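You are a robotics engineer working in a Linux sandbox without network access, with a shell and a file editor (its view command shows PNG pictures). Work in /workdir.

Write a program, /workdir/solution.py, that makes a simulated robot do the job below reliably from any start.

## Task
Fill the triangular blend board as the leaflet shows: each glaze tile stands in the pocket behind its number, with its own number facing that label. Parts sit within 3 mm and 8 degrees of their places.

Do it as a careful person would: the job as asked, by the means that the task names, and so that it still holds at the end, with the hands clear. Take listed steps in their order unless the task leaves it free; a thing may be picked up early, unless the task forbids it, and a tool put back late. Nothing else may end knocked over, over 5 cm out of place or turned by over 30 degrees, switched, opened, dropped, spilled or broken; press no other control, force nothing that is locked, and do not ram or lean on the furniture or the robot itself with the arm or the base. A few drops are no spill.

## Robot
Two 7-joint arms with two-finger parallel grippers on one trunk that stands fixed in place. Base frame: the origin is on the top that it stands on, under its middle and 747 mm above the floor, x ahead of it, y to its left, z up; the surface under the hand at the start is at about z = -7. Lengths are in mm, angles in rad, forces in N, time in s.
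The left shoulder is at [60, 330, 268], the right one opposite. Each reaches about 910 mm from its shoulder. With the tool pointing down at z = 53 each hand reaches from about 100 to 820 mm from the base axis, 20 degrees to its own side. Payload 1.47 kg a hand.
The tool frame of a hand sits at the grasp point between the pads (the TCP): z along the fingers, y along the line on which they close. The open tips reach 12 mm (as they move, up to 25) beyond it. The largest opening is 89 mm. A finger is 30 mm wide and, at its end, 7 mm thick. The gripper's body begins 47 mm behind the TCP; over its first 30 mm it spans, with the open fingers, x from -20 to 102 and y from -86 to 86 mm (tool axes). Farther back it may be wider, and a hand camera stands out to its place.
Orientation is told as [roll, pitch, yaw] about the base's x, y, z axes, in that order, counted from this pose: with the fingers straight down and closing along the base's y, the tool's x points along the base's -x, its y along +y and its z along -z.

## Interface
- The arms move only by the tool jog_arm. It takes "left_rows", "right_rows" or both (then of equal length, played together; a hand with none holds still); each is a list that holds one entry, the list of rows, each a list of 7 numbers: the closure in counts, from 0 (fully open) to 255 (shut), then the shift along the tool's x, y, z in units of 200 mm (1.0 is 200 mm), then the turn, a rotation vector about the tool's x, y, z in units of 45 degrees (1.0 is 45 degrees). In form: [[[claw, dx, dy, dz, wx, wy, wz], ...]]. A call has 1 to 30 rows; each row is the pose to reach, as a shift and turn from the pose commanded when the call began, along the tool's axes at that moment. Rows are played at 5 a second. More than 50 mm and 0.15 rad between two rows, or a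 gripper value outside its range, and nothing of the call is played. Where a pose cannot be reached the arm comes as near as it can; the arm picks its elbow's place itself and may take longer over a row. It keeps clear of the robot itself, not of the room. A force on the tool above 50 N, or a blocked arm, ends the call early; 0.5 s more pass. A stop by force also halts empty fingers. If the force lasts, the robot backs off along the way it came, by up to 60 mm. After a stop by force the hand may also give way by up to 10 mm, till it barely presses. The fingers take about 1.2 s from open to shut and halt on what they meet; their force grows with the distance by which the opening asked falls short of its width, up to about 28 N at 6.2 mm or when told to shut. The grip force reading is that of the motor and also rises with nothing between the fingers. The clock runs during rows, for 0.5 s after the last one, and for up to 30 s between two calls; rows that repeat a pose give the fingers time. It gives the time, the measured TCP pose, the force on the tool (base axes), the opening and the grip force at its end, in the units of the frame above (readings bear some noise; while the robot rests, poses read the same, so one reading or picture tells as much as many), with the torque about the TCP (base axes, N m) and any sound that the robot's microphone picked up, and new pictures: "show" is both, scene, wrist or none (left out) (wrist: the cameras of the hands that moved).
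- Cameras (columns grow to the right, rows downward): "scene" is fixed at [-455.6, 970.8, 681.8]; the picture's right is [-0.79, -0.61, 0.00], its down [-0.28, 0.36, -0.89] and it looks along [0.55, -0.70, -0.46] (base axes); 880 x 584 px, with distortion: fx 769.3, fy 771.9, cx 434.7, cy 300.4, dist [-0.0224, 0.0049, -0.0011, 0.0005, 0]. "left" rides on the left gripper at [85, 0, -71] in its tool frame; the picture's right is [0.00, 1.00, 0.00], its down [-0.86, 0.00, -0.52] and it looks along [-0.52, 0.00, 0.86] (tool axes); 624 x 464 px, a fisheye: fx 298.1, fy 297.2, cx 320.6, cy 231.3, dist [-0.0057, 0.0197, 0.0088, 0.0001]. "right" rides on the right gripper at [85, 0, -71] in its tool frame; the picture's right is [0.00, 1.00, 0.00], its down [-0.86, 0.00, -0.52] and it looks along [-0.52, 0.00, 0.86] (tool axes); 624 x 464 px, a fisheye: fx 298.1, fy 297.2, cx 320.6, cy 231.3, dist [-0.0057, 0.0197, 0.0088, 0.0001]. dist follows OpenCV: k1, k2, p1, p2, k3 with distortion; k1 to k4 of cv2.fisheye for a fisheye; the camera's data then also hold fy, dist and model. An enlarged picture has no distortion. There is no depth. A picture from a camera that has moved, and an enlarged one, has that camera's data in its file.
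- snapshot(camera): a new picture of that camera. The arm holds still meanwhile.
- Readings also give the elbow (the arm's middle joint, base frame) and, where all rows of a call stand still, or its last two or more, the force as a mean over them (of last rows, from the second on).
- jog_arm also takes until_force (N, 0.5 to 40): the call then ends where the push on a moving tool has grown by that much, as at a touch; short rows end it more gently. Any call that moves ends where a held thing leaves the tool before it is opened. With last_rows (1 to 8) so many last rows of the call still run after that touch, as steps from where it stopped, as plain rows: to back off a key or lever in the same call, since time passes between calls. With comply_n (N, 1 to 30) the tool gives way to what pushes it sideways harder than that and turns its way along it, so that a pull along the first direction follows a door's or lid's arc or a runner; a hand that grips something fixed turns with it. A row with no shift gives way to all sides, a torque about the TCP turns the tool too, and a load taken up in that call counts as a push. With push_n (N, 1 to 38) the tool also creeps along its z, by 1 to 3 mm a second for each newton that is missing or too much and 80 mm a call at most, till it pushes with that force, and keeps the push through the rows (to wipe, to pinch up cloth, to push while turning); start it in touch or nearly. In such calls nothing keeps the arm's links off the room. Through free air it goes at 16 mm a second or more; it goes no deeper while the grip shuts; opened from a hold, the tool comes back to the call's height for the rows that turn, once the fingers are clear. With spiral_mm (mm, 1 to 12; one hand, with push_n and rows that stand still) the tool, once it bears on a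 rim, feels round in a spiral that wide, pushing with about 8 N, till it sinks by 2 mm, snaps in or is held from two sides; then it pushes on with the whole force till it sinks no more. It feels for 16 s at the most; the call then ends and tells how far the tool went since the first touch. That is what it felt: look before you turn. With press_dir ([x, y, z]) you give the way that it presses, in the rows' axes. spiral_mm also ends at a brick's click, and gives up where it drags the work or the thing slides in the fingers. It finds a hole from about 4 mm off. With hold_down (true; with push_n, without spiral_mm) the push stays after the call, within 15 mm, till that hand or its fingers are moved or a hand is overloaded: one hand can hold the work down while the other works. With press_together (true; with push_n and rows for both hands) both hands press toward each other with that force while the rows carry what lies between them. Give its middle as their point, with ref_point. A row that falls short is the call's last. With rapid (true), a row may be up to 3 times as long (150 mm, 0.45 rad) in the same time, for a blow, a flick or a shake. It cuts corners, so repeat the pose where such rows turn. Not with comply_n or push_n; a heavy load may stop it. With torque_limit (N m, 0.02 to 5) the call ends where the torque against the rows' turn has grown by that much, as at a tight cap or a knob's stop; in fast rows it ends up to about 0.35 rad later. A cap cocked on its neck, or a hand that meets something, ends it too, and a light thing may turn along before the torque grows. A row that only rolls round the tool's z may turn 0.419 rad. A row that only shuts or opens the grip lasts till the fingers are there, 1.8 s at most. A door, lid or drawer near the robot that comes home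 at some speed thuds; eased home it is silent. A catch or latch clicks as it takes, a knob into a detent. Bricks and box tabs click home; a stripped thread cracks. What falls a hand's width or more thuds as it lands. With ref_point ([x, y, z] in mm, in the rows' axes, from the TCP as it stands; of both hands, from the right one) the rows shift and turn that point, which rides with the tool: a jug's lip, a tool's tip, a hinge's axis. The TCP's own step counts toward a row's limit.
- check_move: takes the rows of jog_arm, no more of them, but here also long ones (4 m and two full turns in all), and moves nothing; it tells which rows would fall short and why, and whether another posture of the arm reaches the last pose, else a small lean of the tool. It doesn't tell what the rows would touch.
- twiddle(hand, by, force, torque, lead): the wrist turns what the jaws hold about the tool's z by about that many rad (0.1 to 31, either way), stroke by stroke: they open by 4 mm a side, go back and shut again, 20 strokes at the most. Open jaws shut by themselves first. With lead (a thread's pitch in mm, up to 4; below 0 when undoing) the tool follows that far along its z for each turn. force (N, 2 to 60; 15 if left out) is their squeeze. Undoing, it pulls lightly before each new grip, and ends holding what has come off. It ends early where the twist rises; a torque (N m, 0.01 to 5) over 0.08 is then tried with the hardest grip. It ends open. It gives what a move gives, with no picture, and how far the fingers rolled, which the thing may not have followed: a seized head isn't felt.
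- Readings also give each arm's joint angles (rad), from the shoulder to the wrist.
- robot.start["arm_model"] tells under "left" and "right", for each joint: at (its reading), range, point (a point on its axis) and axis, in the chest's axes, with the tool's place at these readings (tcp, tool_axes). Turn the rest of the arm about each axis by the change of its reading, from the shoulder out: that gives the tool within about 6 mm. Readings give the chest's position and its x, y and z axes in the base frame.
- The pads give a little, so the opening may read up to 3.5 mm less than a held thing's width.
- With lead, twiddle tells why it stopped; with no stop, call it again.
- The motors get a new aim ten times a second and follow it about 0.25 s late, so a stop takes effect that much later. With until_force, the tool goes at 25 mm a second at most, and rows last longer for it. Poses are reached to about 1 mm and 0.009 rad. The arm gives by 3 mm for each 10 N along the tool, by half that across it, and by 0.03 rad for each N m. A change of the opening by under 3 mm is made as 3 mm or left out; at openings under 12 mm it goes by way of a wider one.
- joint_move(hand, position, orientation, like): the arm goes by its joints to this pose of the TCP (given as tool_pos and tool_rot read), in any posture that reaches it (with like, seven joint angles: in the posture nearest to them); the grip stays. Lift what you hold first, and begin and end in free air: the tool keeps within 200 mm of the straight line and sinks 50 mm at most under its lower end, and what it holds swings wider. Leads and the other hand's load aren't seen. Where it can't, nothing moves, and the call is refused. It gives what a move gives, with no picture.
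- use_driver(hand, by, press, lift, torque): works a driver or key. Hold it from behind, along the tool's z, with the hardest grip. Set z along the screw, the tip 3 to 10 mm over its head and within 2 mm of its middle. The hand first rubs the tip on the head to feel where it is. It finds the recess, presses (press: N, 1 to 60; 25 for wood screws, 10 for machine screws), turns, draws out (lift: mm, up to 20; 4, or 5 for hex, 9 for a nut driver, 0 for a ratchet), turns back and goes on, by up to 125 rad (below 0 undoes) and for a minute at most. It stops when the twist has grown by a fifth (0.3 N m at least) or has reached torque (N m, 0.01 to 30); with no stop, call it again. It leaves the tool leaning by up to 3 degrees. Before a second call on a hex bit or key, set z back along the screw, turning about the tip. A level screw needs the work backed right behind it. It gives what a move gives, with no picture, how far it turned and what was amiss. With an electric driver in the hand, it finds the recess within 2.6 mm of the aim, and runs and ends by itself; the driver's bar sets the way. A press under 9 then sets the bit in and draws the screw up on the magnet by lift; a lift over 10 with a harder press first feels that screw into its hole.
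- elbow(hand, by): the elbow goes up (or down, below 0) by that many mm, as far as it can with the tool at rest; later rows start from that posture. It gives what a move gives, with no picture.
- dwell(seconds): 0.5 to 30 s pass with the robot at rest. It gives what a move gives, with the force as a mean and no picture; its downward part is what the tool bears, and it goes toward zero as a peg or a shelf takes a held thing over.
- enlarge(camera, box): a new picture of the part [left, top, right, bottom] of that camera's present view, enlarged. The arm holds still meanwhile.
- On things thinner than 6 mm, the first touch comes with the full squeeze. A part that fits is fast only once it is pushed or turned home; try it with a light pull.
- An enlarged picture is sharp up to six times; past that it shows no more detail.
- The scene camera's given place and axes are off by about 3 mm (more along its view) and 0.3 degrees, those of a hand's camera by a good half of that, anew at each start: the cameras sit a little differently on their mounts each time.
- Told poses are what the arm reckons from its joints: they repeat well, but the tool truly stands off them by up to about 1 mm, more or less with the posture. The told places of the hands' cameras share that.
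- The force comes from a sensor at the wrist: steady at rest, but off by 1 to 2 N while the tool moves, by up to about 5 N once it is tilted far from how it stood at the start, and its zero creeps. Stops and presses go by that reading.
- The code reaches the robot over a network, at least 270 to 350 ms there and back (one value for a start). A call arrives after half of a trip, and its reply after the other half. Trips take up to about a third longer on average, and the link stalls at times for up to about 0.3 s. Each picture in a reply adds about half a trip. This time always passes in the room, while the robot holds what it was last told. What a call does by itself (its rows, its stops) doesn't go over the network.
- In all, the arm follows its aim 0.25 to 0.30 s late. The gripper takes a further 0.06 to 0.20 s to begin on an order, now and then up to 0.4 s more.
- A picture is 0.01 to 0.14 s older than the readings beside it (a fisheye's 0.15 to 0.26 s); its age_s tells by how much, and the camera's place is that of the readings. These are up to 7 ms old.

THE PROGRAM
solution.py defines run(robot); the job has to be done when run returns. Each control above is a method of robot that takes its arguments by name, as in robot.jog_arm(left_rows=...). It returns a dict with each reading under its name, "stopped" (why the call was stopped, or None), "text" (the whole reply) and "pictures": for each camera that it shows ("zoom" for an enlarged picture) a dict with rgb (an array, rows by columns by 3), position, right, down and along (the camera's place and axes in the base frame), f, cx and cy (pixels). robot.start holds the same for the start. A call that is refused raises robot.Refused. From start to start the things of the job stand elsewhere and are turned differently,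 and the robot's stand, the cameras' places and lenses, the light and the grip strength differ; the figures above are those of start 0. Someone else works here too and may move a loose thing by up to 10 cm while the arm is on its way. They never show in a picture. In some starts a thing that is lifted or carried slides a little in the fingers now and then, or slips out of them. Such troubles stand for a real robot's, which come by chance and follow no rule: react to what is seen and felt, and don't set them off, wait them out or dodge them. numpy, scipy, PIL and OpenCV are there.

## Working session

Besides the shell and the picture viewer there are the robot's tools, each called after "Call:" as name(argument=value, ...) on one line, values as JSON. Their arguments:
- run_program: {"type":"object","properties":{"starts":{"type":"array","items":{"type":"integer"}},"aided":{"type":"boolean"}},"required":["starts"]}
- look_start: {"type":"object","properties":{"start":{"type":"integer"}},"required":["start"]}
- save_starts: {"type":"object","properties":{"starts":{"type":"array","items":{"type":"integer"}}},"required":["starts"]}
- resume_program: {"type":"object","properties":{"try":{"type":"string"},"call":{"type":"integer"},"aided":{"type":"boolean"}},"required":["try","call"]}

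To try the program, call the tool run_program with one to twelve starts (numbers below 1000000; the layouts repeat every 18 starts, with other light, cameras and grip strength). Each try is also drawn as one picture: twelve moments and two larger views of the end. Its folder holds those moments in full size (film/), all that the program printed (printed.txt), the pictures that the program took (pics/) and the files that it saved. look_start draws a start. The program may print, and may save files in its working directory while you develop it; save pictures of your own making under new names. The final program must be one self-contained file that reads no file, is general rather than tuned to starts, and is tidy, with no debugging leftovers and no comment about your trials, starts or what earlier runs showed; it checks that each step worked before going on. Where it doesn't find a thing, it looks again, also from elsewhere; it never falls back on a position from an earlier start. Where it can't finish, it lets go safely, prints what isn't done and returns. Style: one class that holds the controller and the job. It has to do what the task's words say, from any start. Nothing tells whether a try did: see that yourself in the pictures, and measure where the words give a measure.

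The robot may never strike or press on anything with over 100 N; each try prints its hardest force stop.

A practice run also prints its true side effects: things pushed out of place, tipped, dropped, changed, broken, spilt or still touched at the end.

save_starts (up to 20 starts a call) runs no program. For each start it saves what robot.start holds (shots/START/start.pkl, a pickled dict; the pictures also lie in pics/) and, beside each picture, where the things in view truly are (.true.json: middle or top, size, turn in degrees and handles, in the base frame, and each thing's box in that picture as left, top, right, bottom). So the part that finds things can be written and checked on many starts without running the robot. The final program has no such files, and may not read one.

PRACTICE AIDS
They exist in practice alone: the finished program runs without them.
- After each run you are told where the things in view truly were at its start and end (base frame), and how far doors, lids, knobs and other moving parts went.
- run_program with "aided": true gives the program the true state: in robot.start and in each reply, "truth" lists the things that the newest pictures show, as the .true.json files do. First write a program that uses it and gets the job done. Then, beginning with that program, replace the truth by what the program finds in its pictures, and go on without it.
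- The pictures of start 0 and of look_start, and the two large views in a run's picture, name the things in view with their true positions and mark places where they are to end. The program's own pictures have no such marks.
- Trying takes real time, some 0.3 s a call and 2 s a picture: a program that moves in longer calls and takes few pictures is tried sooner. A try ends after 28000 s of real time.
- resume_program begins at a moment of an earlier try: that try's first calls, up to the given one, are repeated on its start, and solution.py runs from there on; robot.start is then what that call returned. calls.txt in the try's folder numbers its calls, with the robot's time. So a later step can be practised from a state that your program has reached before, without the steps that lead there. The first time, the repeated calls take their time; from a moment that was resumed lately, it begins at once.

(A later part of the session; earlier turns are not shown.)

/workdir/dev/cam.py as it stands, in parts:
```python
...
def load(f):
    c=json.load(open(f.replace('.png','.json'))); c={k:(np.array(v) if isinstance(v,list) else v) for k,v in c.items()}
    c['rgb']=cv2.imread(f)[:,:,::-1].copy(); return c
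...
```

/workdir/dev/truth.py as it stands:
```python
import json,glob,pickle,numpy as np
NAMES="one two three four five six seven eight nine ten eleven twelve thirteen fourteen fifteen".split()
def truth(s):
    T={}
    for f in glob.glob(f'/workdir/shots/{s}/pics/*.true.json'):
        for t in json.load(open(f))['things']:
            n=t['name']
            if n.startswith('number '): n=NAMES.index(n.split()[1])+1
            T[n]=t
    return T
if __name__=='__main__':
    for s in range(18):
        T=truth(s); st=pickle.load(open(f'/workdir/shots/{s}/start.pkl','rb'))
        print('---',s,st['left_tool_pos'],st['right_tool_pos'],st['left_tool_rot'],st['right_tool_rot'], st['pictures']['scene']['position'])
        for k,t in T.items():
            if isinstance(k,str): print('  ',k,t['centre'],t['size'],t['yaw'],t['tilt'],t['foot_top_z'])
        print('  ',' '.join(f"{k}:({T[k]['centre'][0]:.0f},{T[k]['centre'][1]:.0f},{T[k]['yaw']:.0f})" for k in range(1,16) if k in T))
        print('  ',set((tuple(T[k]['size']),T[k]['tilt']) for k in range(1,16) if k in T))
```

Call:
run_program(starts=[100,101,102,103,104,105,106,107,108], aided=false)

```text
start 100: the program ran to its end; ended at 1010 s after 571 calls; force stops 0; side effects: none; picture: runs/022_start100/film.png
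truly, at the start (base frame, mm): number one tile middle [339.0, 271.0, 26.0], turned -96.0 degrees; number two tile middle [341.0, -401.0, 26.0], turned -67.0 degrees; number three tile middle [480.0, 240.0, 26.0], turned -93.0 degrees; number four tile middle [115.0, -56.0, 26.0], turned -107.0 degrees; number five tile middle [285.0, 285.0, 27.0], turned -108.0 degrees; number six tile middle [485.0, -119.0, 27.0], turned -94.0 degrees; number seven tile middle [146.0, 206.0, 26.0], turned 139.0 degrees; number eight tile middle [399.0, 274.0, 26.0], turned -77.0 degrees; number nine tile middle [360.0, 345.0, 26.0], turned -78.0 degrees; number ten tile middle [315.0, -285.0, 26.0], turned -88.0 degrees; number eleven tile middle [375.0, -227.0, 27.0], turned 121.0 degrees; number twelve tile middle [318.0, 469.0, 26.0], turned -58.0 degrees; number thirteen tile middle [389.0, 439.0, 26.0], turned -69.0 degrees; number fourteen tile middle [108.0, -213.0, 26.0], turned -104.0 degrees; number fifteen tile middle [252.0, -193.0, 27.0], turned -117.0 degrees; blend board middle [357.0, 41.0, 11.0], turned -94.0 degrees
truly, at the end (base frame, mm): number one tile middle [465.0, 33.0, 49.0], turned -93.0 degrees; number two tile middle [415.0, 66.0, 49.0], turned -94.0 degrees; number three tile middle [411.0, 7.0, 49.0], turned -94.0 degrees; number four tile middle [364.0, 100.0, 49.0], turned -94.0 degrees; number five tile middle [361.0, 41.0, 49.0], turned -94.0 degrees; number six tile middle [357.0, -19.0, 49.0], turned -94.0 degrees; number seven tile middle [314.0, 134.0, 49.0], turned -94.0 degrees; number eight tile middle [311.0, 74.0, 49.0], turned -94.0 degrees; number nine tile middle [306.0, 14.0, 48.0], turned -93.0 degrees; number ten tile middle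 [303.0, -46.0, 48.0], turned -94.0 degrees; number eleven tile middle [264.0, 166.0, 49.0], turned -94.0 degrees; number twelve tile middle [260.0, 106.0, 49.0], turned -94.0 degrees; number thirteen tile middle [256.0, 47.0, 49.0], turned -93.0 degrees; number fourteen tile middle [252.0, -12.0, 49.0], turned -94.0 degrees; number fifteen tile middle [249.0, -72.0, 49.0], turned -94.0 degrees; blend board middle [357.0, 41.0, 11.0], turned -94.0 degrees
A tile has slipped out of the fingers.
All tiles are in their pockets.

start 101: the program ran to its end; ended at 1120 s after 586 calls; force stops 0; side effects: none; picture: runs/022_start101/film.png
truly, at the start (base frame, mm): number one tile middle [318.0, 266.0, 20.0], turned -96.0 degrees; number two tile middle [179.0, -292.0, 20.0], turned -77.0 degrees; number three tile middle [378.0, 287.0, 20.0], turned -74.0 degrees; number four tile middle [213.0, -171.0, 21.0], turned -67.0 degrees; number five tile middle [193.0, 386.0, 21.0], turned -107.0 degrees; number six tile middle [391.0, -169.0, 21.0], turned -53.0 degrees; number seven tile middle [176.0, 227.0, 20.0], turned -84.0 degrees; number eight tile middle [501.0, 315.0, 20.0], turned -75.0 degrees; number nine tile middle [350.0, 340.0, 20.0], turned -134.0 degrees; number ten tile middle [344.0, -238.0, 20.0], turned -122.0 degrees; number eleven tile middle [463.0, -247.0, 21.0], turned -80.0 degrees; number twelve tile middle [139.0, 426.0, 20.0], turned -89.0 degrees; number thirteen tile middle [259.0, 290.0, 20.0], turned -89.0 degrees; number fourteen tile middle [292.0, -169.0, 21.0], turned 90.0 degrees; number fifteen tile middle [341.0, -181.0, 21.0], turned -87.0 degrees; leaflet middle [660.0, -6.0, 126.0], turned -84.0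 degrees
truly, at the end (base frame, mm): number one tile middle [483.0, 54.0, 42.0], turned -88.0 degrees; number two tile middle [432.0, 81.0, 42.0], turned -88.0 degrees; number three tile middle [433.0, 23.0, 42.0], turned -88.0 degrees; number four tile middle [379.0, 109.0, 43.0], turned -88.0 degrees; number five tile middle [381.0, 51.0, 43.0], turned -88.0 degrees; number six tile middle [383.0, -7.0, 43.0], turned -88.0 degrees; number seven tile middle [328.0, 137.0, 42.0], turned -89.0 degrees; number eight tile middle [330.0, 78.0, 42.0], turned -88.0 degrees; number nine tile middle [330.0, 21.0, 42.0], turned -88.0 degrees; number ten tile middle [332.0, -37.0, 42.0], turned -90.0 degrees; number eleven tile middle [276.0, 165.0, 43.0], turned -88.0 degrees; number twelve tile middle [85.0, 416.0, 0.0], turned -104.0 degrees; number thirteen tile middle [279.0, 49.0, 42.0], turned -89.0 degrees; number fourteen tile middle [280.0, -10.0, 43.0], turned -89.0 degrees; number fifteen tile middle [282.0, -67.0, 43.0], turned -88.0 degrees; blend board middle [377.0, 51.0, 5.0], turned -89.0 degrees
A tile has slipped out of the fingers.
Not done: tiles [12] are not in their pockets.

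start 102: the program ran to its end; ended at 907 s after 504 calls; force stops 0; side effects: none; picture: runs/022_start102/film.png
truly, at the start (base frame, mm): number one tile middle [326.0, 285.0, 27.0], turned 100.0 degrees; number two tile middle [203.0, -276.0, 27.0], turned -95.0 degrees; number three tile middle [482.0, 246.0, 27.0], turned -116.0 degrees; number four tile middle [129.0, -119.0, 27.0], turned -111.0 degrees; number five tile middle [226.0, 382.0, 28.0], turned -17.0 degrees; number six tile middle [396.0, -134.0, 28.0], turned -82.0 degrees; number seven tile middle [276.0, 298.0, 27.0], turned -80.0 degrees; number eight tile middle [411.0, 314.0, 27.0], turned -112.0 degrees; number nine tile middle [429.0, 372.0, 27.0], turned -94.0 degrees; number ten tile middle [345.0, -229.0, 27.0], turned -90.0 degrees; number eleven tile middle [477.0, -213.0, 28.0], turned 24.0 degrees; number twelve tile middle [156.0, 433.0, 27.0], turned -113.0 degrees; number thirteen tile middle [382.0, 410.0, 27.0], turned -111.0 degrees; number fourteen tile middle [223.0, -211.0, 27.0], turned -71.0 degrees; number fifteen tile middle [397.0, -197.0, 28.0], turned -106.0 degrees; blend board middle [376.0, 53.0, 12.0], turned -91.0 degrees
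truly, at the end (base frame, mm): number one tile middle [482.0, 50.0, 49.0], turned -91.0 degrees; number two tile middle [431.0, 81.0, 49.0], turned -91.0 degrees; number three tile middle [429.0, 22.0, 49.0], turned -90.0 degrees; number four tile middle [380.0, 112.0, 50.0], turned -91.0 degrees; number five tile middle [379.0, 52.0, 50.0], turned -91.0 degrees; number six tile middle [378.0, -6.0, 50.0], turned -92.0 degrees; number seven tile middle [329.0, 142.0, 49.0], turned -91.0 degrees; number eight tile middle [329.0, 83.0, 49.0], turned -91.0 degrees; number nine tile middle [327.0, 25.0, 49.0], turned -91.0 degrees; number ten tile middle [326.0, -34.0, 49.0], turned -91.0 degrees; number eleven tile middle [279.0, 172.0, 50.0], turned -91.0 degrees; number twelve tile middle [277.0, 113.0, 49.0], turned -91.0 degrees; number thirteen tile middle [276.0, 55.0, 49.0], turned -91.0 degrees; number fourteen tile middle [275.0, -3.0, 50.0], turned -91.0 degrees; number fifteen tile middle [273.0, -62.0, 50.0], turned -91.0 degrees; blend board middle [375.0, 53.0, 12.0], turned -91.0 degrees
All tiles are in their pockets.

start 103: the program ran to its end; ended at 1551 s after 749 calls; force stops 0; side effects: none; picture: runs/022_start103/film.png
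truly, at the start (base frame, mm): number one tile middle [293.0, -30.0, 21.0], turned -41.0 degrees; number two tile middle [38.0, -542.0, 21.0], turned -81.0 degrees; number three tile middle [380.0, -67.0, 21.0], turned -87.0 degrees; number four tile middle [208.0, -497.0, 21.0], turned 131.0 degrees; number five tile middle [143.0, 86.0, 21.0], turned -158.0 degrees; number six tile middle [382.0, -474.0, 21.0], turned -69.0 degrees; number seven tile middle [87.0, -42.0, 21.0], turned -110.0 degrees; number eight tile middle [244.0, 11.0, 21.0], turned -85.0 degrees; number nine tile middle [377.0, 52.0, 20.0], turned -96.0 degrees; number ten tile middle [302.0, -551.0, 20.0], turned -108.0 degrees; number eleven tile middle [409.0, -553.0, 21.0], turned 27.0 degrees; number twelve tile middle [68.0, 123.0, 21.0], turned -60.0 degrees; number thirteen tile middle [209.0, 122.0, 21.0], turned -85.0 degrees; number fourteen tile middle [79.0, -482.0, 21.0], turned -131.0 degrees; number fifteen tile middle [338.0, -484.0, 21.0], turned -92.0 degrees; leaflet middle [574.0, -243.0, 136.0], turned -92.0 degrees
truly, at the end (base frame, mm): number one tile middle [390.0, -260.0, 42.0], turned -92.0 degrees; number two tile middle [343.0, -231.0, 42.0], turned -92.0 degrees; number three tile middle [342.0, -287.0, 42.0], turned -92.0 degrees; number four tile middle [295.0, -202.0, 42.0], turned -92.0 degrees; number five tile middle [294.0, -257.0, 42.0], turned -92.0 degrees; number six tile middle [292.0, -313.0, 42.0], turned -92.0 degrees; number seven tile middle [248.0, -173.0, 42.0], turned -91.0 degrees; number eight tile middle [246.0, -228.0, 42.0], turned -92.0 degrees; number nine tile middle [244.0, -284.0, 41.0], turned -92.0 degrees; number ten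 tile middle [242.0, -339.0, 41.0], turned -92.0 degrees; number eleven tile middle [200.0, -144.0, 42.0], turned -92.0 degrees; number twelve tile middle [197.0, -199.0, 42.0], turned -92.0 degrees; number thirteen tile middle [196.0, -254.0, 42.0], turned -92.0 degrees; number fourteen tile middle [195.0, -309.0, 42.0], turned -92.0 degrees; number fifteen tile middle [193.0, -365.0, 42.0], turned -92.0 degrees; blend board middle [290.0, -257.0, 7.0], turned -92.0 degrees
A tile has slipped out of the fingers.
All tiles are in their pockets.

start 104: the program ran to its end; ended at 856 s after 514 calls; force stops 0; side effects: none; picture: runs/022_start104/film.png
truly, at the start (base frame, mm): number one tile middle [358.0, 179.0, 25.0], turned -100.0 degrees; number two tile middle [198.0, -480.0, 25.0], turned -59.0 degrees; number three tile middle [433.0, 140.0, 25.0], turned -80.0 degrees; number four tile middle [135.0, -190.0, 26.0], turned -58.0 degrees; number five tile middle [200.0, 266.0, 26.0], turned -120.0 degrees; number six tile middle [399.0, -257.0, 26.0], turned -85.0 degrees; number seven tile middle [148.0, 114.0, 25.0], turned 82.0 degrees; number eight tile middle [475.0, 193.0, 25.0], turned -70.0 degrees; number nine tile middle [453.0, 246.0, 25.0], turned 83.0 degrees; number ten tile middle [337.0, -280.0, 25.0], turned -124.0 degrees; number eleven tile middle [486.0, -284.0, 26.0], turned -94.0 degrees; number twelve tile middle [389.0, 376.0, 25.0], turned -95.0 degrees; number thirteen tile middle [264.0, 200.0, 25.0], turned -56.0 degrees; number fourteen tile middle [216.0, -300.0, 26.0], turned -9.0 degrees; number fifteen tile middle [421.0, -312.0, 26.0], turned -76.0 degrees; leaflet middle [635.0, -34.0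, 125.0], turned -90.0 degrees
truly, at the end (base frame, mm): number one tile middle [464.0, -67.0, 47.0], turned -93.0 degrees; number two tile middle [415.0, -37.0, 47.0], turned -92.0 degrees; number three tile middle [413.0, -93.0, 47.0], turned -92.0 degrees; number four tile middle [367.0, -7.0, 47.0], turned -92.0 degrees; number five tile middle [364.0, -63.0, 47.0], turned -92.0 degrees; number six tile middle [362.0, -120.0, 47.0], turned -92.0 degrees; number seven tile middle [318.0, 24.0, 47.0], turned -93.0 degrees; number eight tile middle [316.0, -32.0, 47.0], turned -92.0 degrees; number nine tile middle [313.0, -89.0, 47.0], turned -92.0 degrees; number ten tile middle [311.0, -147.0, 47.0], turned -92.0 degrees; number eleven tile middle [269.0, 54.0, 48.0], turned -92.0 degrees; number twelve tile middle [267.0, -3.0, 47.0], turned -92.0 degrees; number thirteen tile middle [265.0, -60.0, 47.0], turned -92.0 degrees; number fourteen tile middle [263.0, -116.0, 47.0], turned -93.0 degrees; number fifteen tile middle [260.0, -172.0, 48.0], turned -92.0 degrees; blend board middle [361.0, -63.0, 11.0], turned -92.0 degrees
All tiles are in their pockets.

start 105: the program ran to its end; ended at 1032 s after 556 calls; force stops 0; side effects: none; picture: runs/022_start105/film.png
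truly, at the start (base frame, mm): number one tile middle [374.0, 235.0, 27.0], turned -79.0 degrees; number two tile middle [325.0, -327.0, 26.0], turned -162.0 degrees; number three tile middle [324.0, 220.0, 27.0], turned -57.0 degrees; number four tile middle [203.0, -231.0, 27.0], turned -66.0 degrees; number five tile middle [179.0, 284.0, 27.0], turned 79.0 degrees; number six tile middle [476.0, -172.0, 27.0], turned -74.0 degrees; number seven tile middle [181.0, 151.0, 27.0], turned -2.0 degrees; number eight tile middle [491.0, 269.0, 26.0], turned -88.0 degrees; number nine tile middle [249.0, 298.0, 26.0], turned -93.0 degrees; number ten tile middle [428.0, -317.0, 26.0], turned -88.0 degrees; number eleven tile middle [486.0, -237.0, 27.0], turned -77.0 degrees; number twelve tile middle [175.0, 418.0, 27.0], turned -49.0 degrees; number thirteen tile middle [300.0, 371.0, 27.0], turned -92.0 degrees; number fourteen tile middle [202.0, -319.0, 27.0], turned -65.0 degrees; number fifteen tile middle [416.0, -213.0, 27.0], turned -46.0 degrees; blend board middle [391.0, 13.0, 11.0], turned -84.0 degrees
truly, at the end (base frame, mm): number one tile middle [500.0, 22.0, 50.0], turned -84.0 degrees; number two tile middle [444.0, 47.0, 49.0], turned -84.0 degrees; number three tile middle [450.0, -13.0, 50.0], turned -84.0 degrees; number four tile middle [388.0, 72.0, 50.0], turned -84.0 degrees; number five tile middle [394.0, 12.0, 50.0], turned -84.0 degrees; number six tile middle [400.0, -49.0, 50.0], turned -84.0 degrees; number seven tile middle [332.0, 97.0, 50.0], turned -84.0 degrees; number eight tile middle [337.0, 36.0, 49.0], turned -84.0 degrees; number nine tile middle [344.0, -23.0, 49.0], turned -86.0 degrees; number ten tile middle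 [350.0, -84.0, 49.0], turned -84.0 degrees; number eleven tile middle [276.0, 122.0, 50.0], turned -84.0 degrees; number twelve tile middle [281.0, 61.0, 50.0], turned -84.0 degrees; number thirteen tile middle [288.0, 1.0, 50.0], turned -85.0 degrees; number fourteen tile middle [294.0, -58.0, 50.0], turned -85.0 degrees; number fifteen tile middle [299.0, -119.0, 50.0], turned -84.0 degrees; blend board middle [390.0, 12.0, 11.0], turned -84.0 degrees
All tiles are in their pockets.

start 106: the program ran to its end; ended at 860 s after 470 calls; force stops 0; side effects: none; picture: runs/022_start106/film.png
truly, at the start (base frame, mm): number one tile middle [308.0, 476.0, 31.0], turned -158.0 degrees; number two tile middle [138.0, -151.0, 31.0], turned 165.0 degrees; number three tile middle [503.0, 358.0, 31.0], turned -90.0 degrees; number four tile middle [149.0, 80.0, 31.0], turned -45.0 degrees; number five tile middle [153.0, 470.0, 32.0], turned -101.0 degrees; number six tile middle [455.0, 128.0, 32.0], turned -99.0 degrees; number seven tile middle [254.0, 536.0, 31.0], turned -147.0 degrees; number eight tile middle [416.0, 495.0, 31.0], turned -104.0 degrees; number nine tile middle [373.0, 568.0, 31.0], turned -97.0 degrees; number ten tile middle [360.0, -74.0, 31.0], turned -104.0 degrees; number eleven tile middle [506.0, -6.0, 32.0], turned -89.0 degrees; number twelve tile middle [119.0, 585.0, 31.0], turned -121.0 degrees; number thirteen tile middle [266.0, 630.0, 31.0], turned 134.0 degrees; number fourteen tile middle [146.0, -47.0, 31.0], turned -91.0 degrees; number fifteen tile middle [301.0, -9.0, 32.0], turned -80.0 degrees; leaflet middle [639.0, 232.0, 138.0], turned -89.0 degrees
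truly, at the end (base frame, mm): number one tile middle [473.0, 246.0, 55.0], turned -89.0 degrees; number two tile middle [417.0, 276.0, 55.0], turned -90.0 degrees; number three tile middle [418.0, 214.0, 55.0], turned -89.0 degrees; number four tile middle [363.0, 307.0, 55.0], turned -89.0 degrees; number five tile middle [363.0, 244.0, 55.0], turned -91.0 degrees; number six tile middle [364.0, 182.0, 55.0], turned -89.0 degrees; number seven tile middle [308.0, 338.0, 55.0], turned -89.0 degrees; number eight tile middle [308.0, 275.0, 55.0], turned -89.0 degrees; number nine tile middle [309.0, 213.0, 54.0], turned -90.0 degrees; number ten tile middle [310.0, 151.0, 54.0], turned -89.0 degrees; number eleven tile middle [252.0, 369.0, 56.0], turned -89.0 degrees; number twelve tile middle [253.0, 306.0, 55.0], turned -90.0 degrees; number thirteen tile middle [254.0, 243.0, 55.0], turned -90.0 degrees; number fourteen tile middle [253.0, 182.0, 55.0], turned -89.0 degrees; number fifteen tile middle [255.0, 119.0, 56.0], turned -89.0 degrees; blend board middle [359.0, 245.0, 15.0], turned -89.0 degrees
All tiles are in their pockets.

start 107: the program ran to its end; ended at 966 s after 541 calls; force stops 0; side effects: none; picture: runs/022_start107/film.png
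truly, at the start (base frame, mm): number one tile middle [350.0, 225.0, 23.0], turned -127.0 degrees; number two tile middle [365.0, -369.0, 22.0], turned -120.0 degrees; number three tile middle [413.0, 164.0, 23.0], turned -74.0 degrees; number four tile middle [179.0, -276.0, 23.0], turned -83.0 degrees; number five tile middle [173.0, 297.0, 23.0], turned -92.0 degrees; number six tile middle [480.0, -222.0, 23.0], turned -78.0 degrees; number seven tile middle [212.0, 203.0, 23.0], turned -81.0 degrees; number eight tile middle [462.0, 263.0, 22.0], turned -63.0 degrees; number nine tile middle [400.0, 282.0, 22.0], turned -92.0 degrees; number ten tile middle [329.0, -307.0, 22.0], turned -80.0 degrees; number eleven tile middle [414.0, -287.0, 23.0], turned -105.0 degrees; number twelve tile middle [308.0, 398.0, 23.0], turned -68.0 degrees; number thirteen tile middle [308.0, 332.0, 23.0], turned -83.0 degrees; number fourteen tile middle [284.0, -339.0, 23.0], turned -92.0 degrees; number fifteen tile middle [265.0, -251.0, 23.0], turned -116.0 degrees; blend board middle [363.0, -32.0, 7.0], turned -90.0 degrees
truly, at the end (base frame, mm): number one tile middle [472.0, -32.0, 45.0], turned -90.0 degrees; number two tile middle [420.0, -2.0, 45.0], turned -90.0 degrees; number three tile middle [420.0, -63.0, 45.0], turned -90.0 degrees; number four tile middle [366.0, 27.0, 46.0], turned -90.0 degrees; number five tile middle [366.0, -32.0, 46.0], turned -90.0 degrees; number six tile middle [367.0, -93.0, 46.0], turned -90.0 degrees; number seven tile middle [314.0, 57.0, 45.0], turned -90.0 degrees; number eight tile middle [314.0, -3.0, 45.0], turned -90.0 degrees; number nine tile middle [314.0, -63.0, 45.0], turned -90.0 degrees; number ten tile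 middle [315.0, -123.0, 45.0], turned -89.0 degrees; number eleven tile middle [260.0, 87.0, 46.0], turned -90.0 degrees; number twelve tile middle [261.0, 28.0, 45.0], turned -90.0 degrees; number thirteen tile middle [261.0, -33.0, 45.0], turned -90.0 degrees; number fourteen tile middle [262.0, -93.0, 46.0], turned -90.0 degrees; number fifteen tile middle [261.0, -153.0, 46.0], turned -90.0 degrees; blend board middle [363.0, -32.0, 7.0], turned -90.0 degrees
All tiles are in their pockets.

start 108: the program ran to its end; ended at 929 s after 510 calls; force stops 0; side effects: none; picture: runs/022_start108/film.png
truly, at the start (base frame, mm): number one tile middle [321.0, 283.0, 24.0], turned -89.0 degrees; number two tile middle [58.0, -190.0, 24.0], turned -64.0 degrees; number three tile middle [373.0, 230.0, 24.0], turned -72.0 degrees; number four tile middle [148.0, -166.0, 24.0], turned -55.0 degrees; number five tile middle [272.0, 361.0, 24.0], turned -67.0 degrees; number six tile middle [398.0, -157.0, 24.0], turned -109.0 degrees; number seven tile middle [240.0, 308.0, 24.0], turned 70.0 degrees; number eight tile middle [454.0, 270.0, 24.0], turned -118.0 degrees; number nine tile middle [459.0, 346.0, 23.0], turned -179.0 degrees; number ten tile middle [249.0, -212.0, 23.0], turned -75.0 degrees; number eleven tile middle [346.0, -254.0, 24.0], turned -56.0 degrees; number twelve tile middle [308.0, 458.0, 24.0], turned -92.0 degrees; number thirteen tile middle [242.0, 457.0, 24.0], turned -67.0 degrees; number fourteen tile middle [216.0, -307.0, 24.0], turned -84.0 degrees; number fifteen tile middle [336.0, -183.0, 24.0], turned -121.0 degrees; blend board middle [334.0, 49.0, 8.0], turned -96.0 degrees
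truly, at the end (base frame, mm): number one tile middle [444.0, 38.0, 47.0], turned -96.0 degrees; number two tile middle [395.0, 73.0, 47.0], turned -96.0 degrees; number three tile middle [387.0, 13.0, 47.0], turned -96.0 degrees; number four tile middle [344.0, 109.0, 47.0], turned -96.0 degrees; number five tile middle [338.0, 49.0, 47.0], turned -97.0 degrees; number six tile middle [331.0, -12.0, 47.0], turned -96.0 degrees; number seven tile middle [294.0, 146.0, 47.0], turned -97.0 degrees; number eight tile middle [288.0, 85.0, 47.0], turned -96.0 degrees; number nine tile middle [281.0, 25.0, 47.0], turned -96.0 degrees; number ten tile middle [274.0, -36.0, 47.0], turned -96.0 degrees; number eleven tile middle [245.0, 183.0, 48.0], turned -96.0 degrees; number twelve tile middle [238.0, 121.0, 47.0], turned -96.0 degrees; number thirteen tile middle [231.0, 60.0, 47.0], turned -96.0 degrees; number fourteen tile middle [224.0, 0.0, 47.0], turned -96.0 degrees; number fifteen tile middle [217.0, -61.0, 48.0], turned -96.0 degrees; blend board middle [334.0, 49.0, 8.0], turned -96.0 degrees
All tiles are in their pockets.
```

View /workdir/runs/022_start101/film.png

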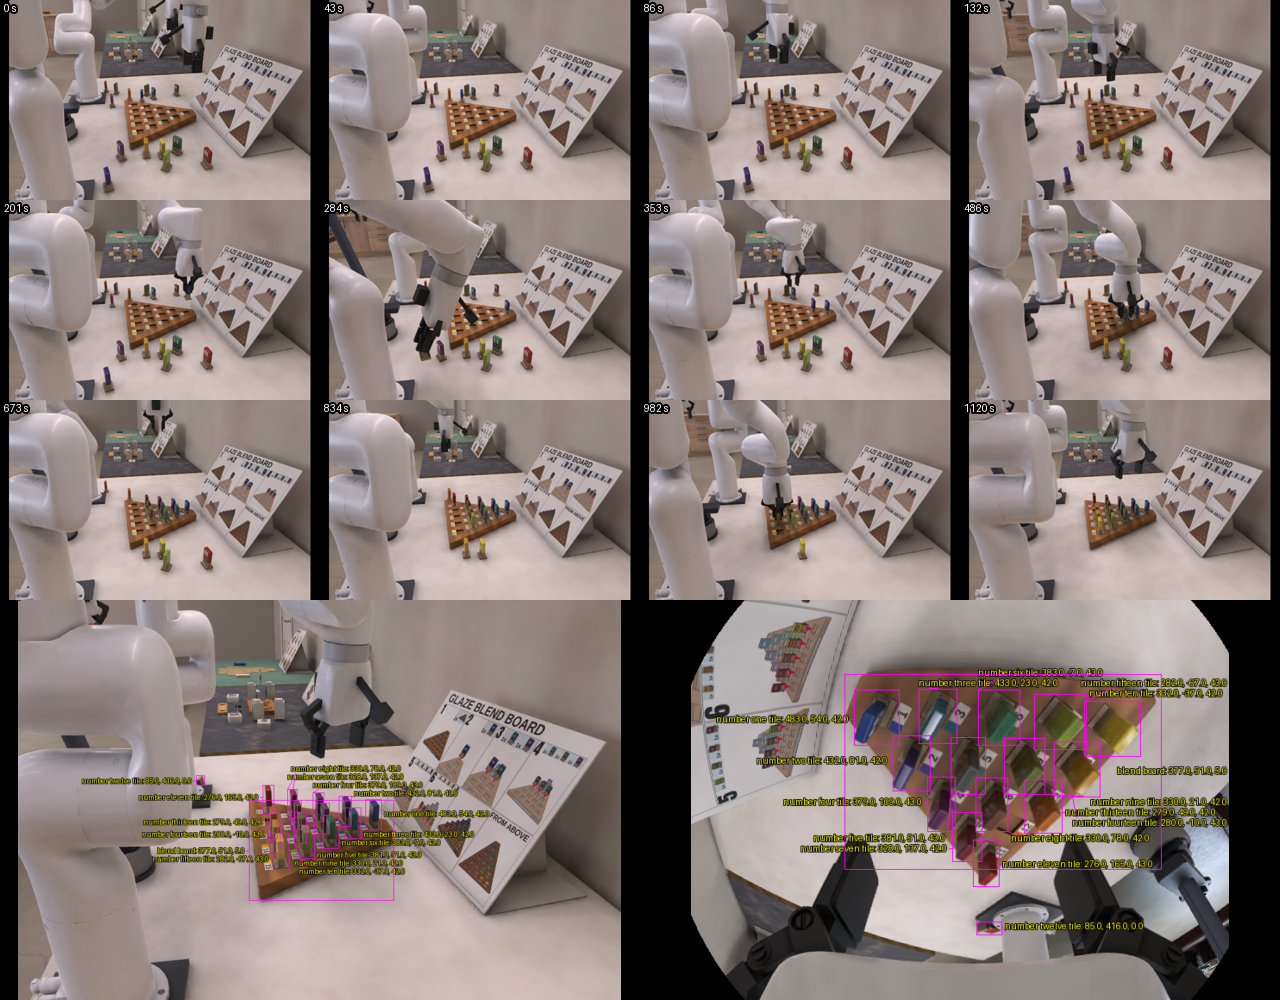

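```bash
cd /workdir && ls runs/022_start101 runs/022_start101/pics | tail -80; wc runs/022_start101/calls.txt; sed -n '380,470p' runs/022_start101/calls.txt | cut -c1-200
```

```text
459_zoom.json
459_zoom.png
461_zoom.json
461_zoom.png
466_zoom.json
466_zoom.png
476_zoom.json
476_zoom.png
481_zoom.json
481_zoom.png
489_zoom.json
489_zoom.png
492_zoom.json
492_zoom.png
495_zoom.json
495_zoom.png
500_zoom.json
500_zoom.png
503_zoom.json
503_zoom.png
515_zoom.json
515_zoom.png
518_zoom.json
518_zoom.png
521_zoom.json
521_zoom.png
526_zoom.json
526_zoom.png
535_zoom.json
535_zoom.png
537_zoom.json
537_zoom.png
544_zoom.json
544_zoom.png
549_zoom.json
549_zoom.png
559_zoom.json
559_zoom.png
561_zoom.json
561_zoom.png
568_zoom.json
568_zoom.png
572_zoom.json
572_zoom.png
581_zoom.json
581_zoom.png
583_zoom.json
583_zoom.png
589_zoom.json
589_zoom.png
592_zoom.json
592_zoom.png
596_zoom.json
596_zoom.png
599_zoom.json
599_zoom.png
603_zoom.json
603_zoom.png
606_zoom.json
606_zoom.png
609_zoom.json
609_zoom.png
612_zoom.json
612_zoom.png
615_zoom.json
615_zoom.png
619_zoom.json
619_zoom.png
622_zoom.json
622_zoom.png
626_zoom.json
626_zoom.png
629_zoom.json
629_zoom.png
632_zoom.json
632_zoom.png
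636_zoom.json
636_zoom.png
639_zoom.json
639_zoom.png
  586  2344 12100 runs/022_start101/calls.txt
380 711.7 s jog_arm
381 714.3 s jog_arm
382 716.0 s jog_arm
383 716.4 s check_move
384 717.9 s jog_arm
385 718.2 s check_move
386 720.8 s jog_arm
387 721.1 s enlarge
388 723.3 s jog_arm
389 723.6 s enlarge
390 725.4 s jog_arm
391 727.6 s jog_arm
392 745.5 s jog_arm
393 747.7 s jog_arm
394 749.3 s jog_arm
395 749.6 s enlarge
396 750.4 s check_move
397 753.4 s jog_arm
398 753.7 s enlarge
399 754.5 s check_move
400 757.8 s jog_arm
401 758.2 s check_move
402 758.5 s enlarge
403 760.3 s jog_arm
404 762.9 s jog_arm
405 764.6 s jog_arm
406 765.0 s check_move
407 766.7 s jog_arm
408 767.0 s check_move
409 770.8 s jog_arm
410 772.0 s elbow
411 772.3 s enlarge
412 774.5 s jog_arm
413 774.9 s enlarge
414 776.6 s jog_arm
415 779.3 s jog_arm
416 780.8 s jog_arm
417 782.3 s jog_arm
418 782.7 s enlarge
419 783.5 s check_move
420 784.6 s jog_arm
421 785.0 s check_move
422 789.3 s jog_arm
423 793.4 s joint_move
424 797.0 s joint_move
425 797.4 s check_move
426 801.3 s jog_arm
427 801.7 s enlarge
428 802.4 s check_move
429 805.1 s jog_arm
430 807.0 s elbow
431 807.4 s check_move
432 807.7 s enlarge
433 809.5 s jog_arm
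434 812.1 s jog_arm
435 813.8 s jog_arm
436 814.2 s check_move
437 815.8 s jog_arm
438 816.2 s check_move
439 818.7 s jog_arm
440 819.1 s enlarge
441 819.6 s check_move
442 822.5 s jog_arm
443 822.9 s enlarge
444 823.5 s check_move
445 826.6 s jog_arm
446 827.0 s enlarge
447 827.5 s check_move
448 833.9 s jog_arm
449 835.8 s jog_arm
450 836.1 s enlarge
451 852.5 s check_move
452 857.2 s jog_arm
453 857.6 s enlarge
454 858.3 s check_move
455 859.4 s jog_arm
456 859.8 s check_move
457 866.1 s jog_arm
458 870.1 s jog_arm
459 873.8 s joint_move
460 877.6 s joint_move
461 878.0 s check_move
462 884.3 s jog_arm
463 888.2 s jog_arm
464 888.6 s enlarge
465 889.4 s check_move
466 894.3 s jog_arm
467 894.6 s enlarge
468 895.4 s check_move
469 900.3 s jog_arm
470 900.6 s enlarge
```

```bash
cd /workdir && sed -n '470,586p' runs/022_start101/calls.txt | awk '{printf "%s:%s:%s ",$1,$2,substr($4,1,3)}'; echo; python3 - <<'EOF'
import glob,json,cv2,numpy as np
fs=sorted(glob.glob('/workdir/runs/022_start101/pics/*.png'))
calls=[l.split() for l in open('/workdir/runs/022_start101/calls.txt') if l.split()[-1] in('enlarge','snapshot')]
print(len(fs),len(calls))
fs=[f for f in fs if not f.split('/')[-1].startswith('000')]
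sel=[(f,c) for f,c in zip(fs[-len(calls):],calls) if 425<int(c[0])<480]
ims=[]
for f,c in sel:
    d=json.load(open(f[:-3]+'json')); print(f.split('/')[-1],c,np.round(d.get('position')))
    im=cv2.resize(cv2.imread(f),(400,400)); cv2.putText(im,c[0],(5,25),0,.8,(0,0,255),2); ims.append(im)
ims+= [0*ims[0]]*(-len(ims)%4)
cv2.imwrite('/tmp/m101.png',np.vstack([np.hstack(ims[i:i+4]) for i in range(0,len(ims),4)]))
EOF
```

```text
470:900.6:enl 471:901.4:che 472:906.4:jog 473:907.7:elb 474:908.0:che 475:908.4:enl 476:910.9:jog 477:913.5:jog 478:915.4:jog 479:915.8:che 480:917.3:jog 481:917.6:che 482:920.4:jog 483:921.6:elb 484:921.9:enl 485:924.1:jog 486:924.5:enl 487:926.2:jog 488:928.4:jog 489:931.2:jog 490:932.7:jog 491:934.2:jog 492:934.6:enl 493:935.3:che 494:938.0:jog 495:939.5:elb 496:939.8:che 497:940.2:enl 498:941.9:jog 499:944.5:jog 500:946.2:jog 501:946.6:che 502:948.1:jog 503:948.5:che 504:954.4:jog 505:956.1:jog 506:957.3:elb 507:957.7:enl 508:959.9:jog 509:960.2:enl 510:962.0:jog 511:964.1:jog 512:982.0:jog 513:984.2:jog 514:985.7:jog 515:986.1:enl 516:986.8:che 517:989.3:jog 518:989.7:che 519:990.0:enl 520:991.8:jog 521:994.3:jog 522:996.0:jog 523:996.4:che 524:997.9:jog 525:998.3:che 526:1000.4:jog 527:1001.6:elb 528:1002.0:enl 529:1004.2:jog 530:1004.5:enl 531:1006.3:jog 532:1008.2:jog 533:1023.0:jog 534:1024.6:jog 535:1026.1:jog 536:1026.4:enl 537:1027.0:che 538:1032.4:jog 539:1032.7:enl 540:1033.3:che 541:1036.8:jog 542:1037.2:enl 543:1037.8:che 544:1040.5:jog 545:1040.8:enl 546:1041.4:che 547:1046.9:jog 548:1049.6:jog 549:1050.0:enl 550:1050.5:che 551:1053.5:jog 552:1053.8:enl 553:1059.2:che 554:1064.1:jog 555:1064.4:enl 556:1065.0:che 557:1068.5:jog 558:1068.9:enl 559:1069.4:che 560:1072.2:jog 561:1072.5:enl 562:1073.1:che 563:1078.6:jog 564:1081.4:jog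 565:1081.7:enl 566:1082.3:che 567:1085.2:jog 568:1085.6:enl 569:1090.9:che 570:1095.8:jog 571:1096.2:enl 572:1096.7:che 573:1100.2:jog 574:1100.6:enl 575:1101.1:che 576:1103.9:jog 577:1104.2:enl 578:1104.8:che 579:1110.3:jog 580:1113.0:jog 581:1113.4:enl 582:1113.9:che 583:1116.9:jog 584:1117.2:enl 585:1118.3:che 586:1119.4:jog 
116 113
476_zoom.png ['427', '801.7', 's', 'enlarge'] [ 33. 546. 246.]
481_zoom.png ['432', '807.7', 's', 'enlarge'] [137. 536. 118.]
489_zoom.png ['440', '819.1', 's', 'enlarge'] [206. 531. 239.]
492_zoom.png ['443', '822.9', 's', 'enlarge'] [ 87. 540. 238.]
495_zoom.png ['446', '827.0', 's', 'enlarge'] [117. 463. 269.]
500_zoom.png ['450', '836.1', 's', 'enlarge'] [270. 337. 300.]
503_zoom.png ['453', '857.6', 's', 'enlarge'] [179. 247. 199.]
515_zoom.png ['464', '888.6', 's', 'enlarge'] [ 186. -118.  183.]
518_zoom.png ['467', '894.6', 's', 'enlarge'] [ 399. -117.  184.]
521_zoom.png ['470', '900.6', 's', 'enlarge'] [ 234. -133.  182.]
526_zoom.png ['475', '908.4', 's', 'enlarge'] [255. 374. 166.]
```

View /tmp/m101.png

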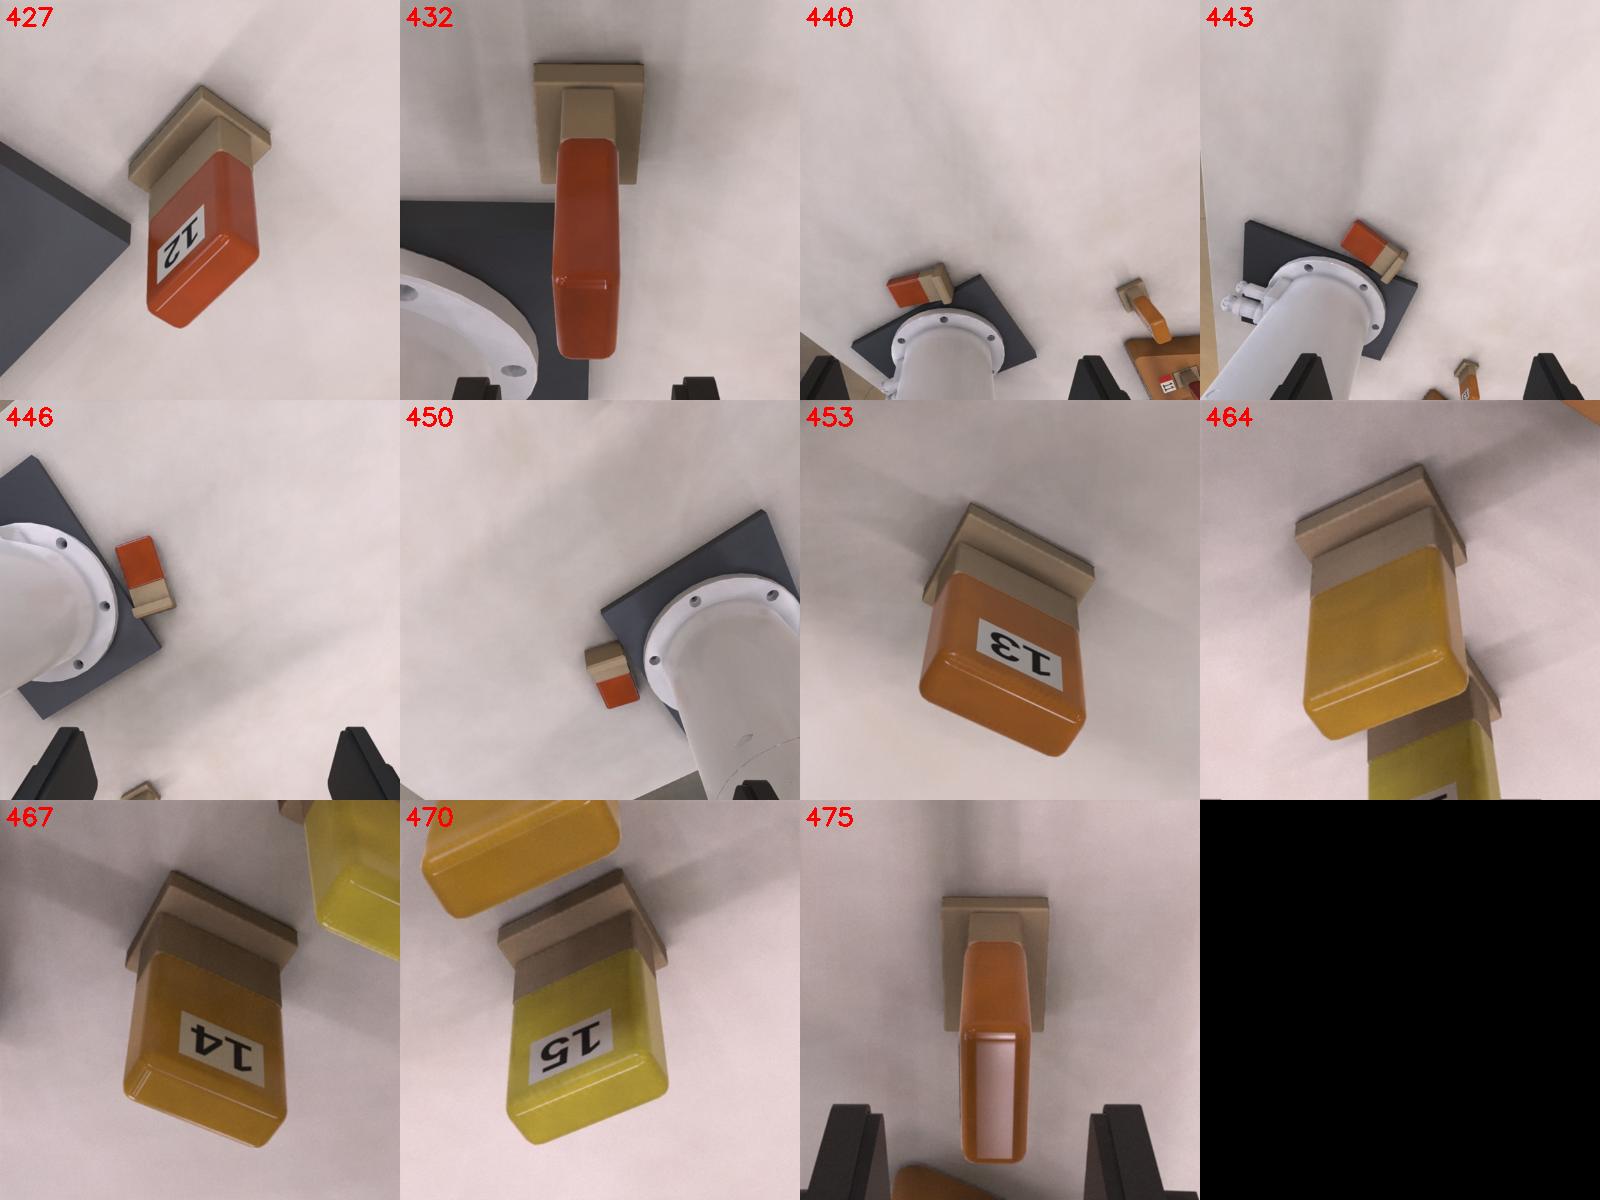

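```bash
cd /workdir && cat dev/t_mc.py; cat dev/t_plan.py; ls dev; grep -rn "FOOT_GUARD" src; grep -l "SHORT" runs/*/log.txt | tail -20; grep -h "SHORT" runs/01[5-9]*/log.txt runs/02*/log.txt | cut -c1-330 | head -12
```

```text
from lay import *
from multiprocessing import Pool
def setup(seed):
    R=np.random.default_rng(seed); j,T=f(seed%18); j.note=lambda *a:None; j.working='left'
    n=int(R.integers(1,16)); tiles=[Record(number=k,pose=j.pose(*T[k]['centre'][:2],j.table,np.radians(T[k]['yaw']))) for k in NUMBERS]; j.loose=[]; j.seated=set(range(1,n)); j.glazes={k:np.ones(3) for k in NUMBERS}
    for t in tiles[n:]: j.add_tile(t.pose,np.ones(3),t.number)
    a=tiles[n-1].pose[:3,3]; b=j.pocket(n)[:3,3]
    for _ in range(1000):
        c=a+(b-a)*(0 if R.random()<.6 else R.random())+R.normal(0,35,3)
        att=[j.pose(roll=ON_FACE),j.pose(pitch=np.pi/2),np.eye(4),j.pose(pitch=np.pi)][R.choice(4,p=[.42,.42,.13,.03])]
        p=j.pose(*c,R.uniform(0,6.28))@att@j.pose(z=-30); C=j.apply(p,j.scale*TILE_CORNERS); bd=j.board_distance(C)
        if bd.min()<0<bd.max()+3: continue
        p=j.raised(p,(j.table if bd.min()>0 else j.board[2,3])-j.lowest_point(p)); C=j.apply(p,j.scale*np.vstack([TILE_CORNERS,SLAB_POINTS]))
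        if j.in_work_area(C).all() and all(j.tile_distance(q,C).min()>.5 and j.tile_distance(p,j.apply(q,j.scale*TILE_CORNERS)).min()>.5 for q in j.tile_poses()): break
    return j,n,j.add_tile(p,np.ones(3),n)
def one(seed):
    j,n,t=setup(seed); p=t.pose; L=[]; t0=time.time()
    def move(tile,number,hand,grip,places):
        L.append(f"{tile.number}{hand[0]}{grip.name[0]}{'P' if not places else 'S' if places[0][2,2]>.9 else 'L'}")
        if places: tile.pose=j.raised(places[0],j.table-j.lowest_point(places[0]))
        else: j.forget(tile); j.seated.add(number)
    j.move=move
    for k in range(8):
        if n in j.seated or not j.step(n): break
    return n in j.seated,f"{seed} t{n} {j.middle(p).round()} {p[2,:3].round(1)} bd {j.board_distance(j.middle(p)):.0f} ld {j.leaflet_distance(j.middle(p)):.0f} {' '.join(L)} {time.time()-t0:.0f}s",len(L)
if __name__=='__main__':
    import collections; c=collections.Counter()
    with Pool(2) as P:
        for ok,l,k in P.imap(one,eval(sys.argv[1])):
            c[ok,k]+=1
            if not ok or k>4: print(ok,l,flush=True)
    print(sorted(c.items()))
import sys; sys.path.insert(0,'/workdir/dev')
from lib import *
from truth import truth
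from multiprocessing import Pool
def f(s):
    T=truth(s)
    for p in glob.glob(f'/workdir/runs/*_start{s}/v/017.pkl'):
        for k,t in pickle.load(open(p,'rb'))['truth'].items(): T[NAMES.index(k.split()[1])+1 if k.startswith('number') else k]=t
    if 'blend board' not in T: return f'{s}: no board'
    j=J(Record(start=pickle.load(open(f'/workdir/shots/{s}/start.pkl','rb')))); b=T['blend board']; j.scale=k=b['size'][0]/361.8; j.table=b['foot_top_z'][0]
    j.board=j.pose(*b['centre'][:2],j.table+28.5*k,np.radians(b['yaw']))@j.pose(y=3.5*k)
    j.leaflet=Record(pose=j.board@j.pose(0,136.5*k+30,-28.5*k,roll=-.47),left=-250,right=250)
    tiles={n:j.add_tile(j.pose(*T[n]['centre'][:2],j.table,np.radians(T[n]['yaw'])),None,n) for n in range(1,16) if n in T}; out=f'{s}: '; t0=time.time()
    for n in range(1,16):
        t=tiles.get(n)
        for _ in range(4 if t else 0):
            p=j.plan(t,n)
            if p is None: out+=f'{n}:NONE '; break
            h,g,pl=p; j.working=h; m=j.margins(h,[e@np.linalg.inv(g.held) for e in (t.pose,pl[0] if pl else j.pocket(n))],g.opening,t).min(axis=1)
            if pl or abs(g.lean)>.35 or m.min()<8: out+=f"{n}{'R' if pl else ''}:{h[0]}{g.name[0]}{g.lean:+.2f}({m[0]:.0f},{m[1]:.0f}) "
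            if not pl: break
            t.pose=pl[0]
        if t: j.forget(t)
        j.seated.add(n)
    return out+f'{time.time()-t0:.0f}s'
for o in Pool(2).map(f,[int(a) for a in sys.argv[1:]] or range(18)): print(o)
armov.py
base.py
build.py
cam.py
cases.py
data.py
ev.sh
exp1.py
exp2.py
feas.py
gather1.py
gather2.py
kin.py
lay.py
lg.sh
lib.py
m1.png
m2.png
mb2.py
mboard.py
mont.py
mtile.py
res.py
show.py
sub.py
sum.sh
t1.py
t_board.py
t_col.py
t_drop.py
t_first.py
t_hand.py
t_hand2.py
t_hand3.py
t_map.py
t_mask.py
t_mc.py
t_one.py
t_plan.py
t_read.py
t_stray.py
t_tiles.py
t_tiles2.py
t_trk.py
t_trk2.py
truth.py
wrap.py
x_settle.py
src/01_robot_const.py:5:FULL_OPENING, HIGH_UP, FOOT_GUARD = 89.0, 360.0, 105.0
src/20_arms.py:98:                        *(2 * (np.hypot(*(poses[:, :2, 3] - arm.shoulder[:2]).T) - FOOT_GUARD)
src/70_planning.py:106:        fit = (room > 45) & (np.min(reach, axis=0) > 2 * FOOT_GUARD)
runs/012_start3/log.txt
runs/012_start9/log.txt
runs/013_start11/log.txt
runs/013_start12/log.txt
runs/013_start14/log.txt
runs/013_start15/log.txt
runs/013_start21/log.txt
runs/013_start4/log.txt
runs/013_start5/log.txt
runs/017_start11/log.txt
runs/017_start3/log.txt
runs/019_start0/log.txt
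runs/019_start5/log.txt
runs/019_start9/log.txt
runs/020_start19/log.txt
runs/020_start20/log.txt
runs/020_start39/log.txt
runs/020_start51/log.txt
runs/021_start68/log.txt
runs/021_start83/log.txt
[115 t230] SHORT right hand would fall short: row 29, 30 (row 29: the arm would meet the robot's body; short by 8.0 mm and 0.052 rad; no clear posture reaches the last pose from here; it does with the tool turned by [-0.087, 0.367, -0.349] rad about the base axes)
[116 t230] SHORT right hand would fall short: row 28, 29, 30 (row 28: the arm would meet the robot's body; short by 7.0 mm and 0.017 rad; no clear posture reaches the last pose from here; it does with the tool turned by [-0.087, 0.367, -0.349] rad about the base axes)
[117 t230] SHORT right hand would fall short: row 28, 29, 30 (row 28: the arm would meet the robot's body; short by 32.0 mm and 0.0 rad; no clear posture reaches the last pose from here; it does with the tool turned by [-0.087, 0.367, -0.349] rad about the base axes)
[124 t245] SHORT right hand would fall short: row 4, 5 (row 4: the arm would meet the robot's body; short by 12.0 mm and 0.0 rad; no clear posture reaches the last pose from here; it does with the tool turned by [-0.262, -0.07, 0.0] rad about the base axes)
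[129 t256] SHORT right hand would fall short: row 4, 5 (row 4: the arm would meet the robot's body; short by 12.0 mm and 0.0 rad; no clear posture reaches the last pose from here; it does with the tool turned by [-0.052, 0.192, -0.175] rad about the base axes)
[2072 t5427] SHORT left hand would fall short: row 20, 21, 22, 23 (row 20: the arm would meet the robot's body; short by 6.0 mm and 0.052 rad; no clear posture reaches the last pose from here; it does with the tool turned by [0.192, 0.384, -0.297] rad about the base axes)
[2073 t5427] SHORT left hand would fall short: row 24, 25, 26 (row 24: the arm would meet the robot's body; short by 25.0 mm and 0.017 rad; no clear posture reaches the last pose from here; it does with the tool turned by [0.192, 0.384, -0.297] rad about the base axes)
[2074 t5427] SHORT left hand would fall short: row 30 (row 30: the arm would meet the robot's body; short by 30.0 mm and 0.017 rad; no clear posture reaches the last pose from here; it does with the tool turned by [0.192, 0.384, -0.297] rad about the base axes)
[2078 t5460] SHORT left hand would fall short: row 14 (row 14: the arm would meet the robot's body; short by 33.0 mm and 0.052 rad; another posture of the arm reaches the last pose)
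[2215 t5725] SHORT left hand would fall short: row 21, 22, 23, 24, 25, 26, 27, 28, 29, 30 (row 21: the arm would meet the other arm; short by 3.0 mm and 0.14 rad; another posture of the arm reaches the last pose)
[2216 t5725] SHORT left hand would fall short: row 2, 3, 4, 23, 24, 25, 26, 27, 28, 29, 30 (row 2: the arm would meet the other arm; short by 15.0 mm and 0.0 rad; another posture of the arm reaches the last pose)
[2217 t5725] SHORT left hand would fall short: row 1, 2, 3, 4, 5, 6, 7, 8, 9, 10, 11, 12, 13, 14, 15, 16, 17, 18, 19, 20, 21, 22, 23, 24, 25, 26, 27, 28, 29, 30 (row 1: the arm would meet the other arm; short by 5.0 mm and 0.0 rad; another posture of the arm reaches the last pos
```

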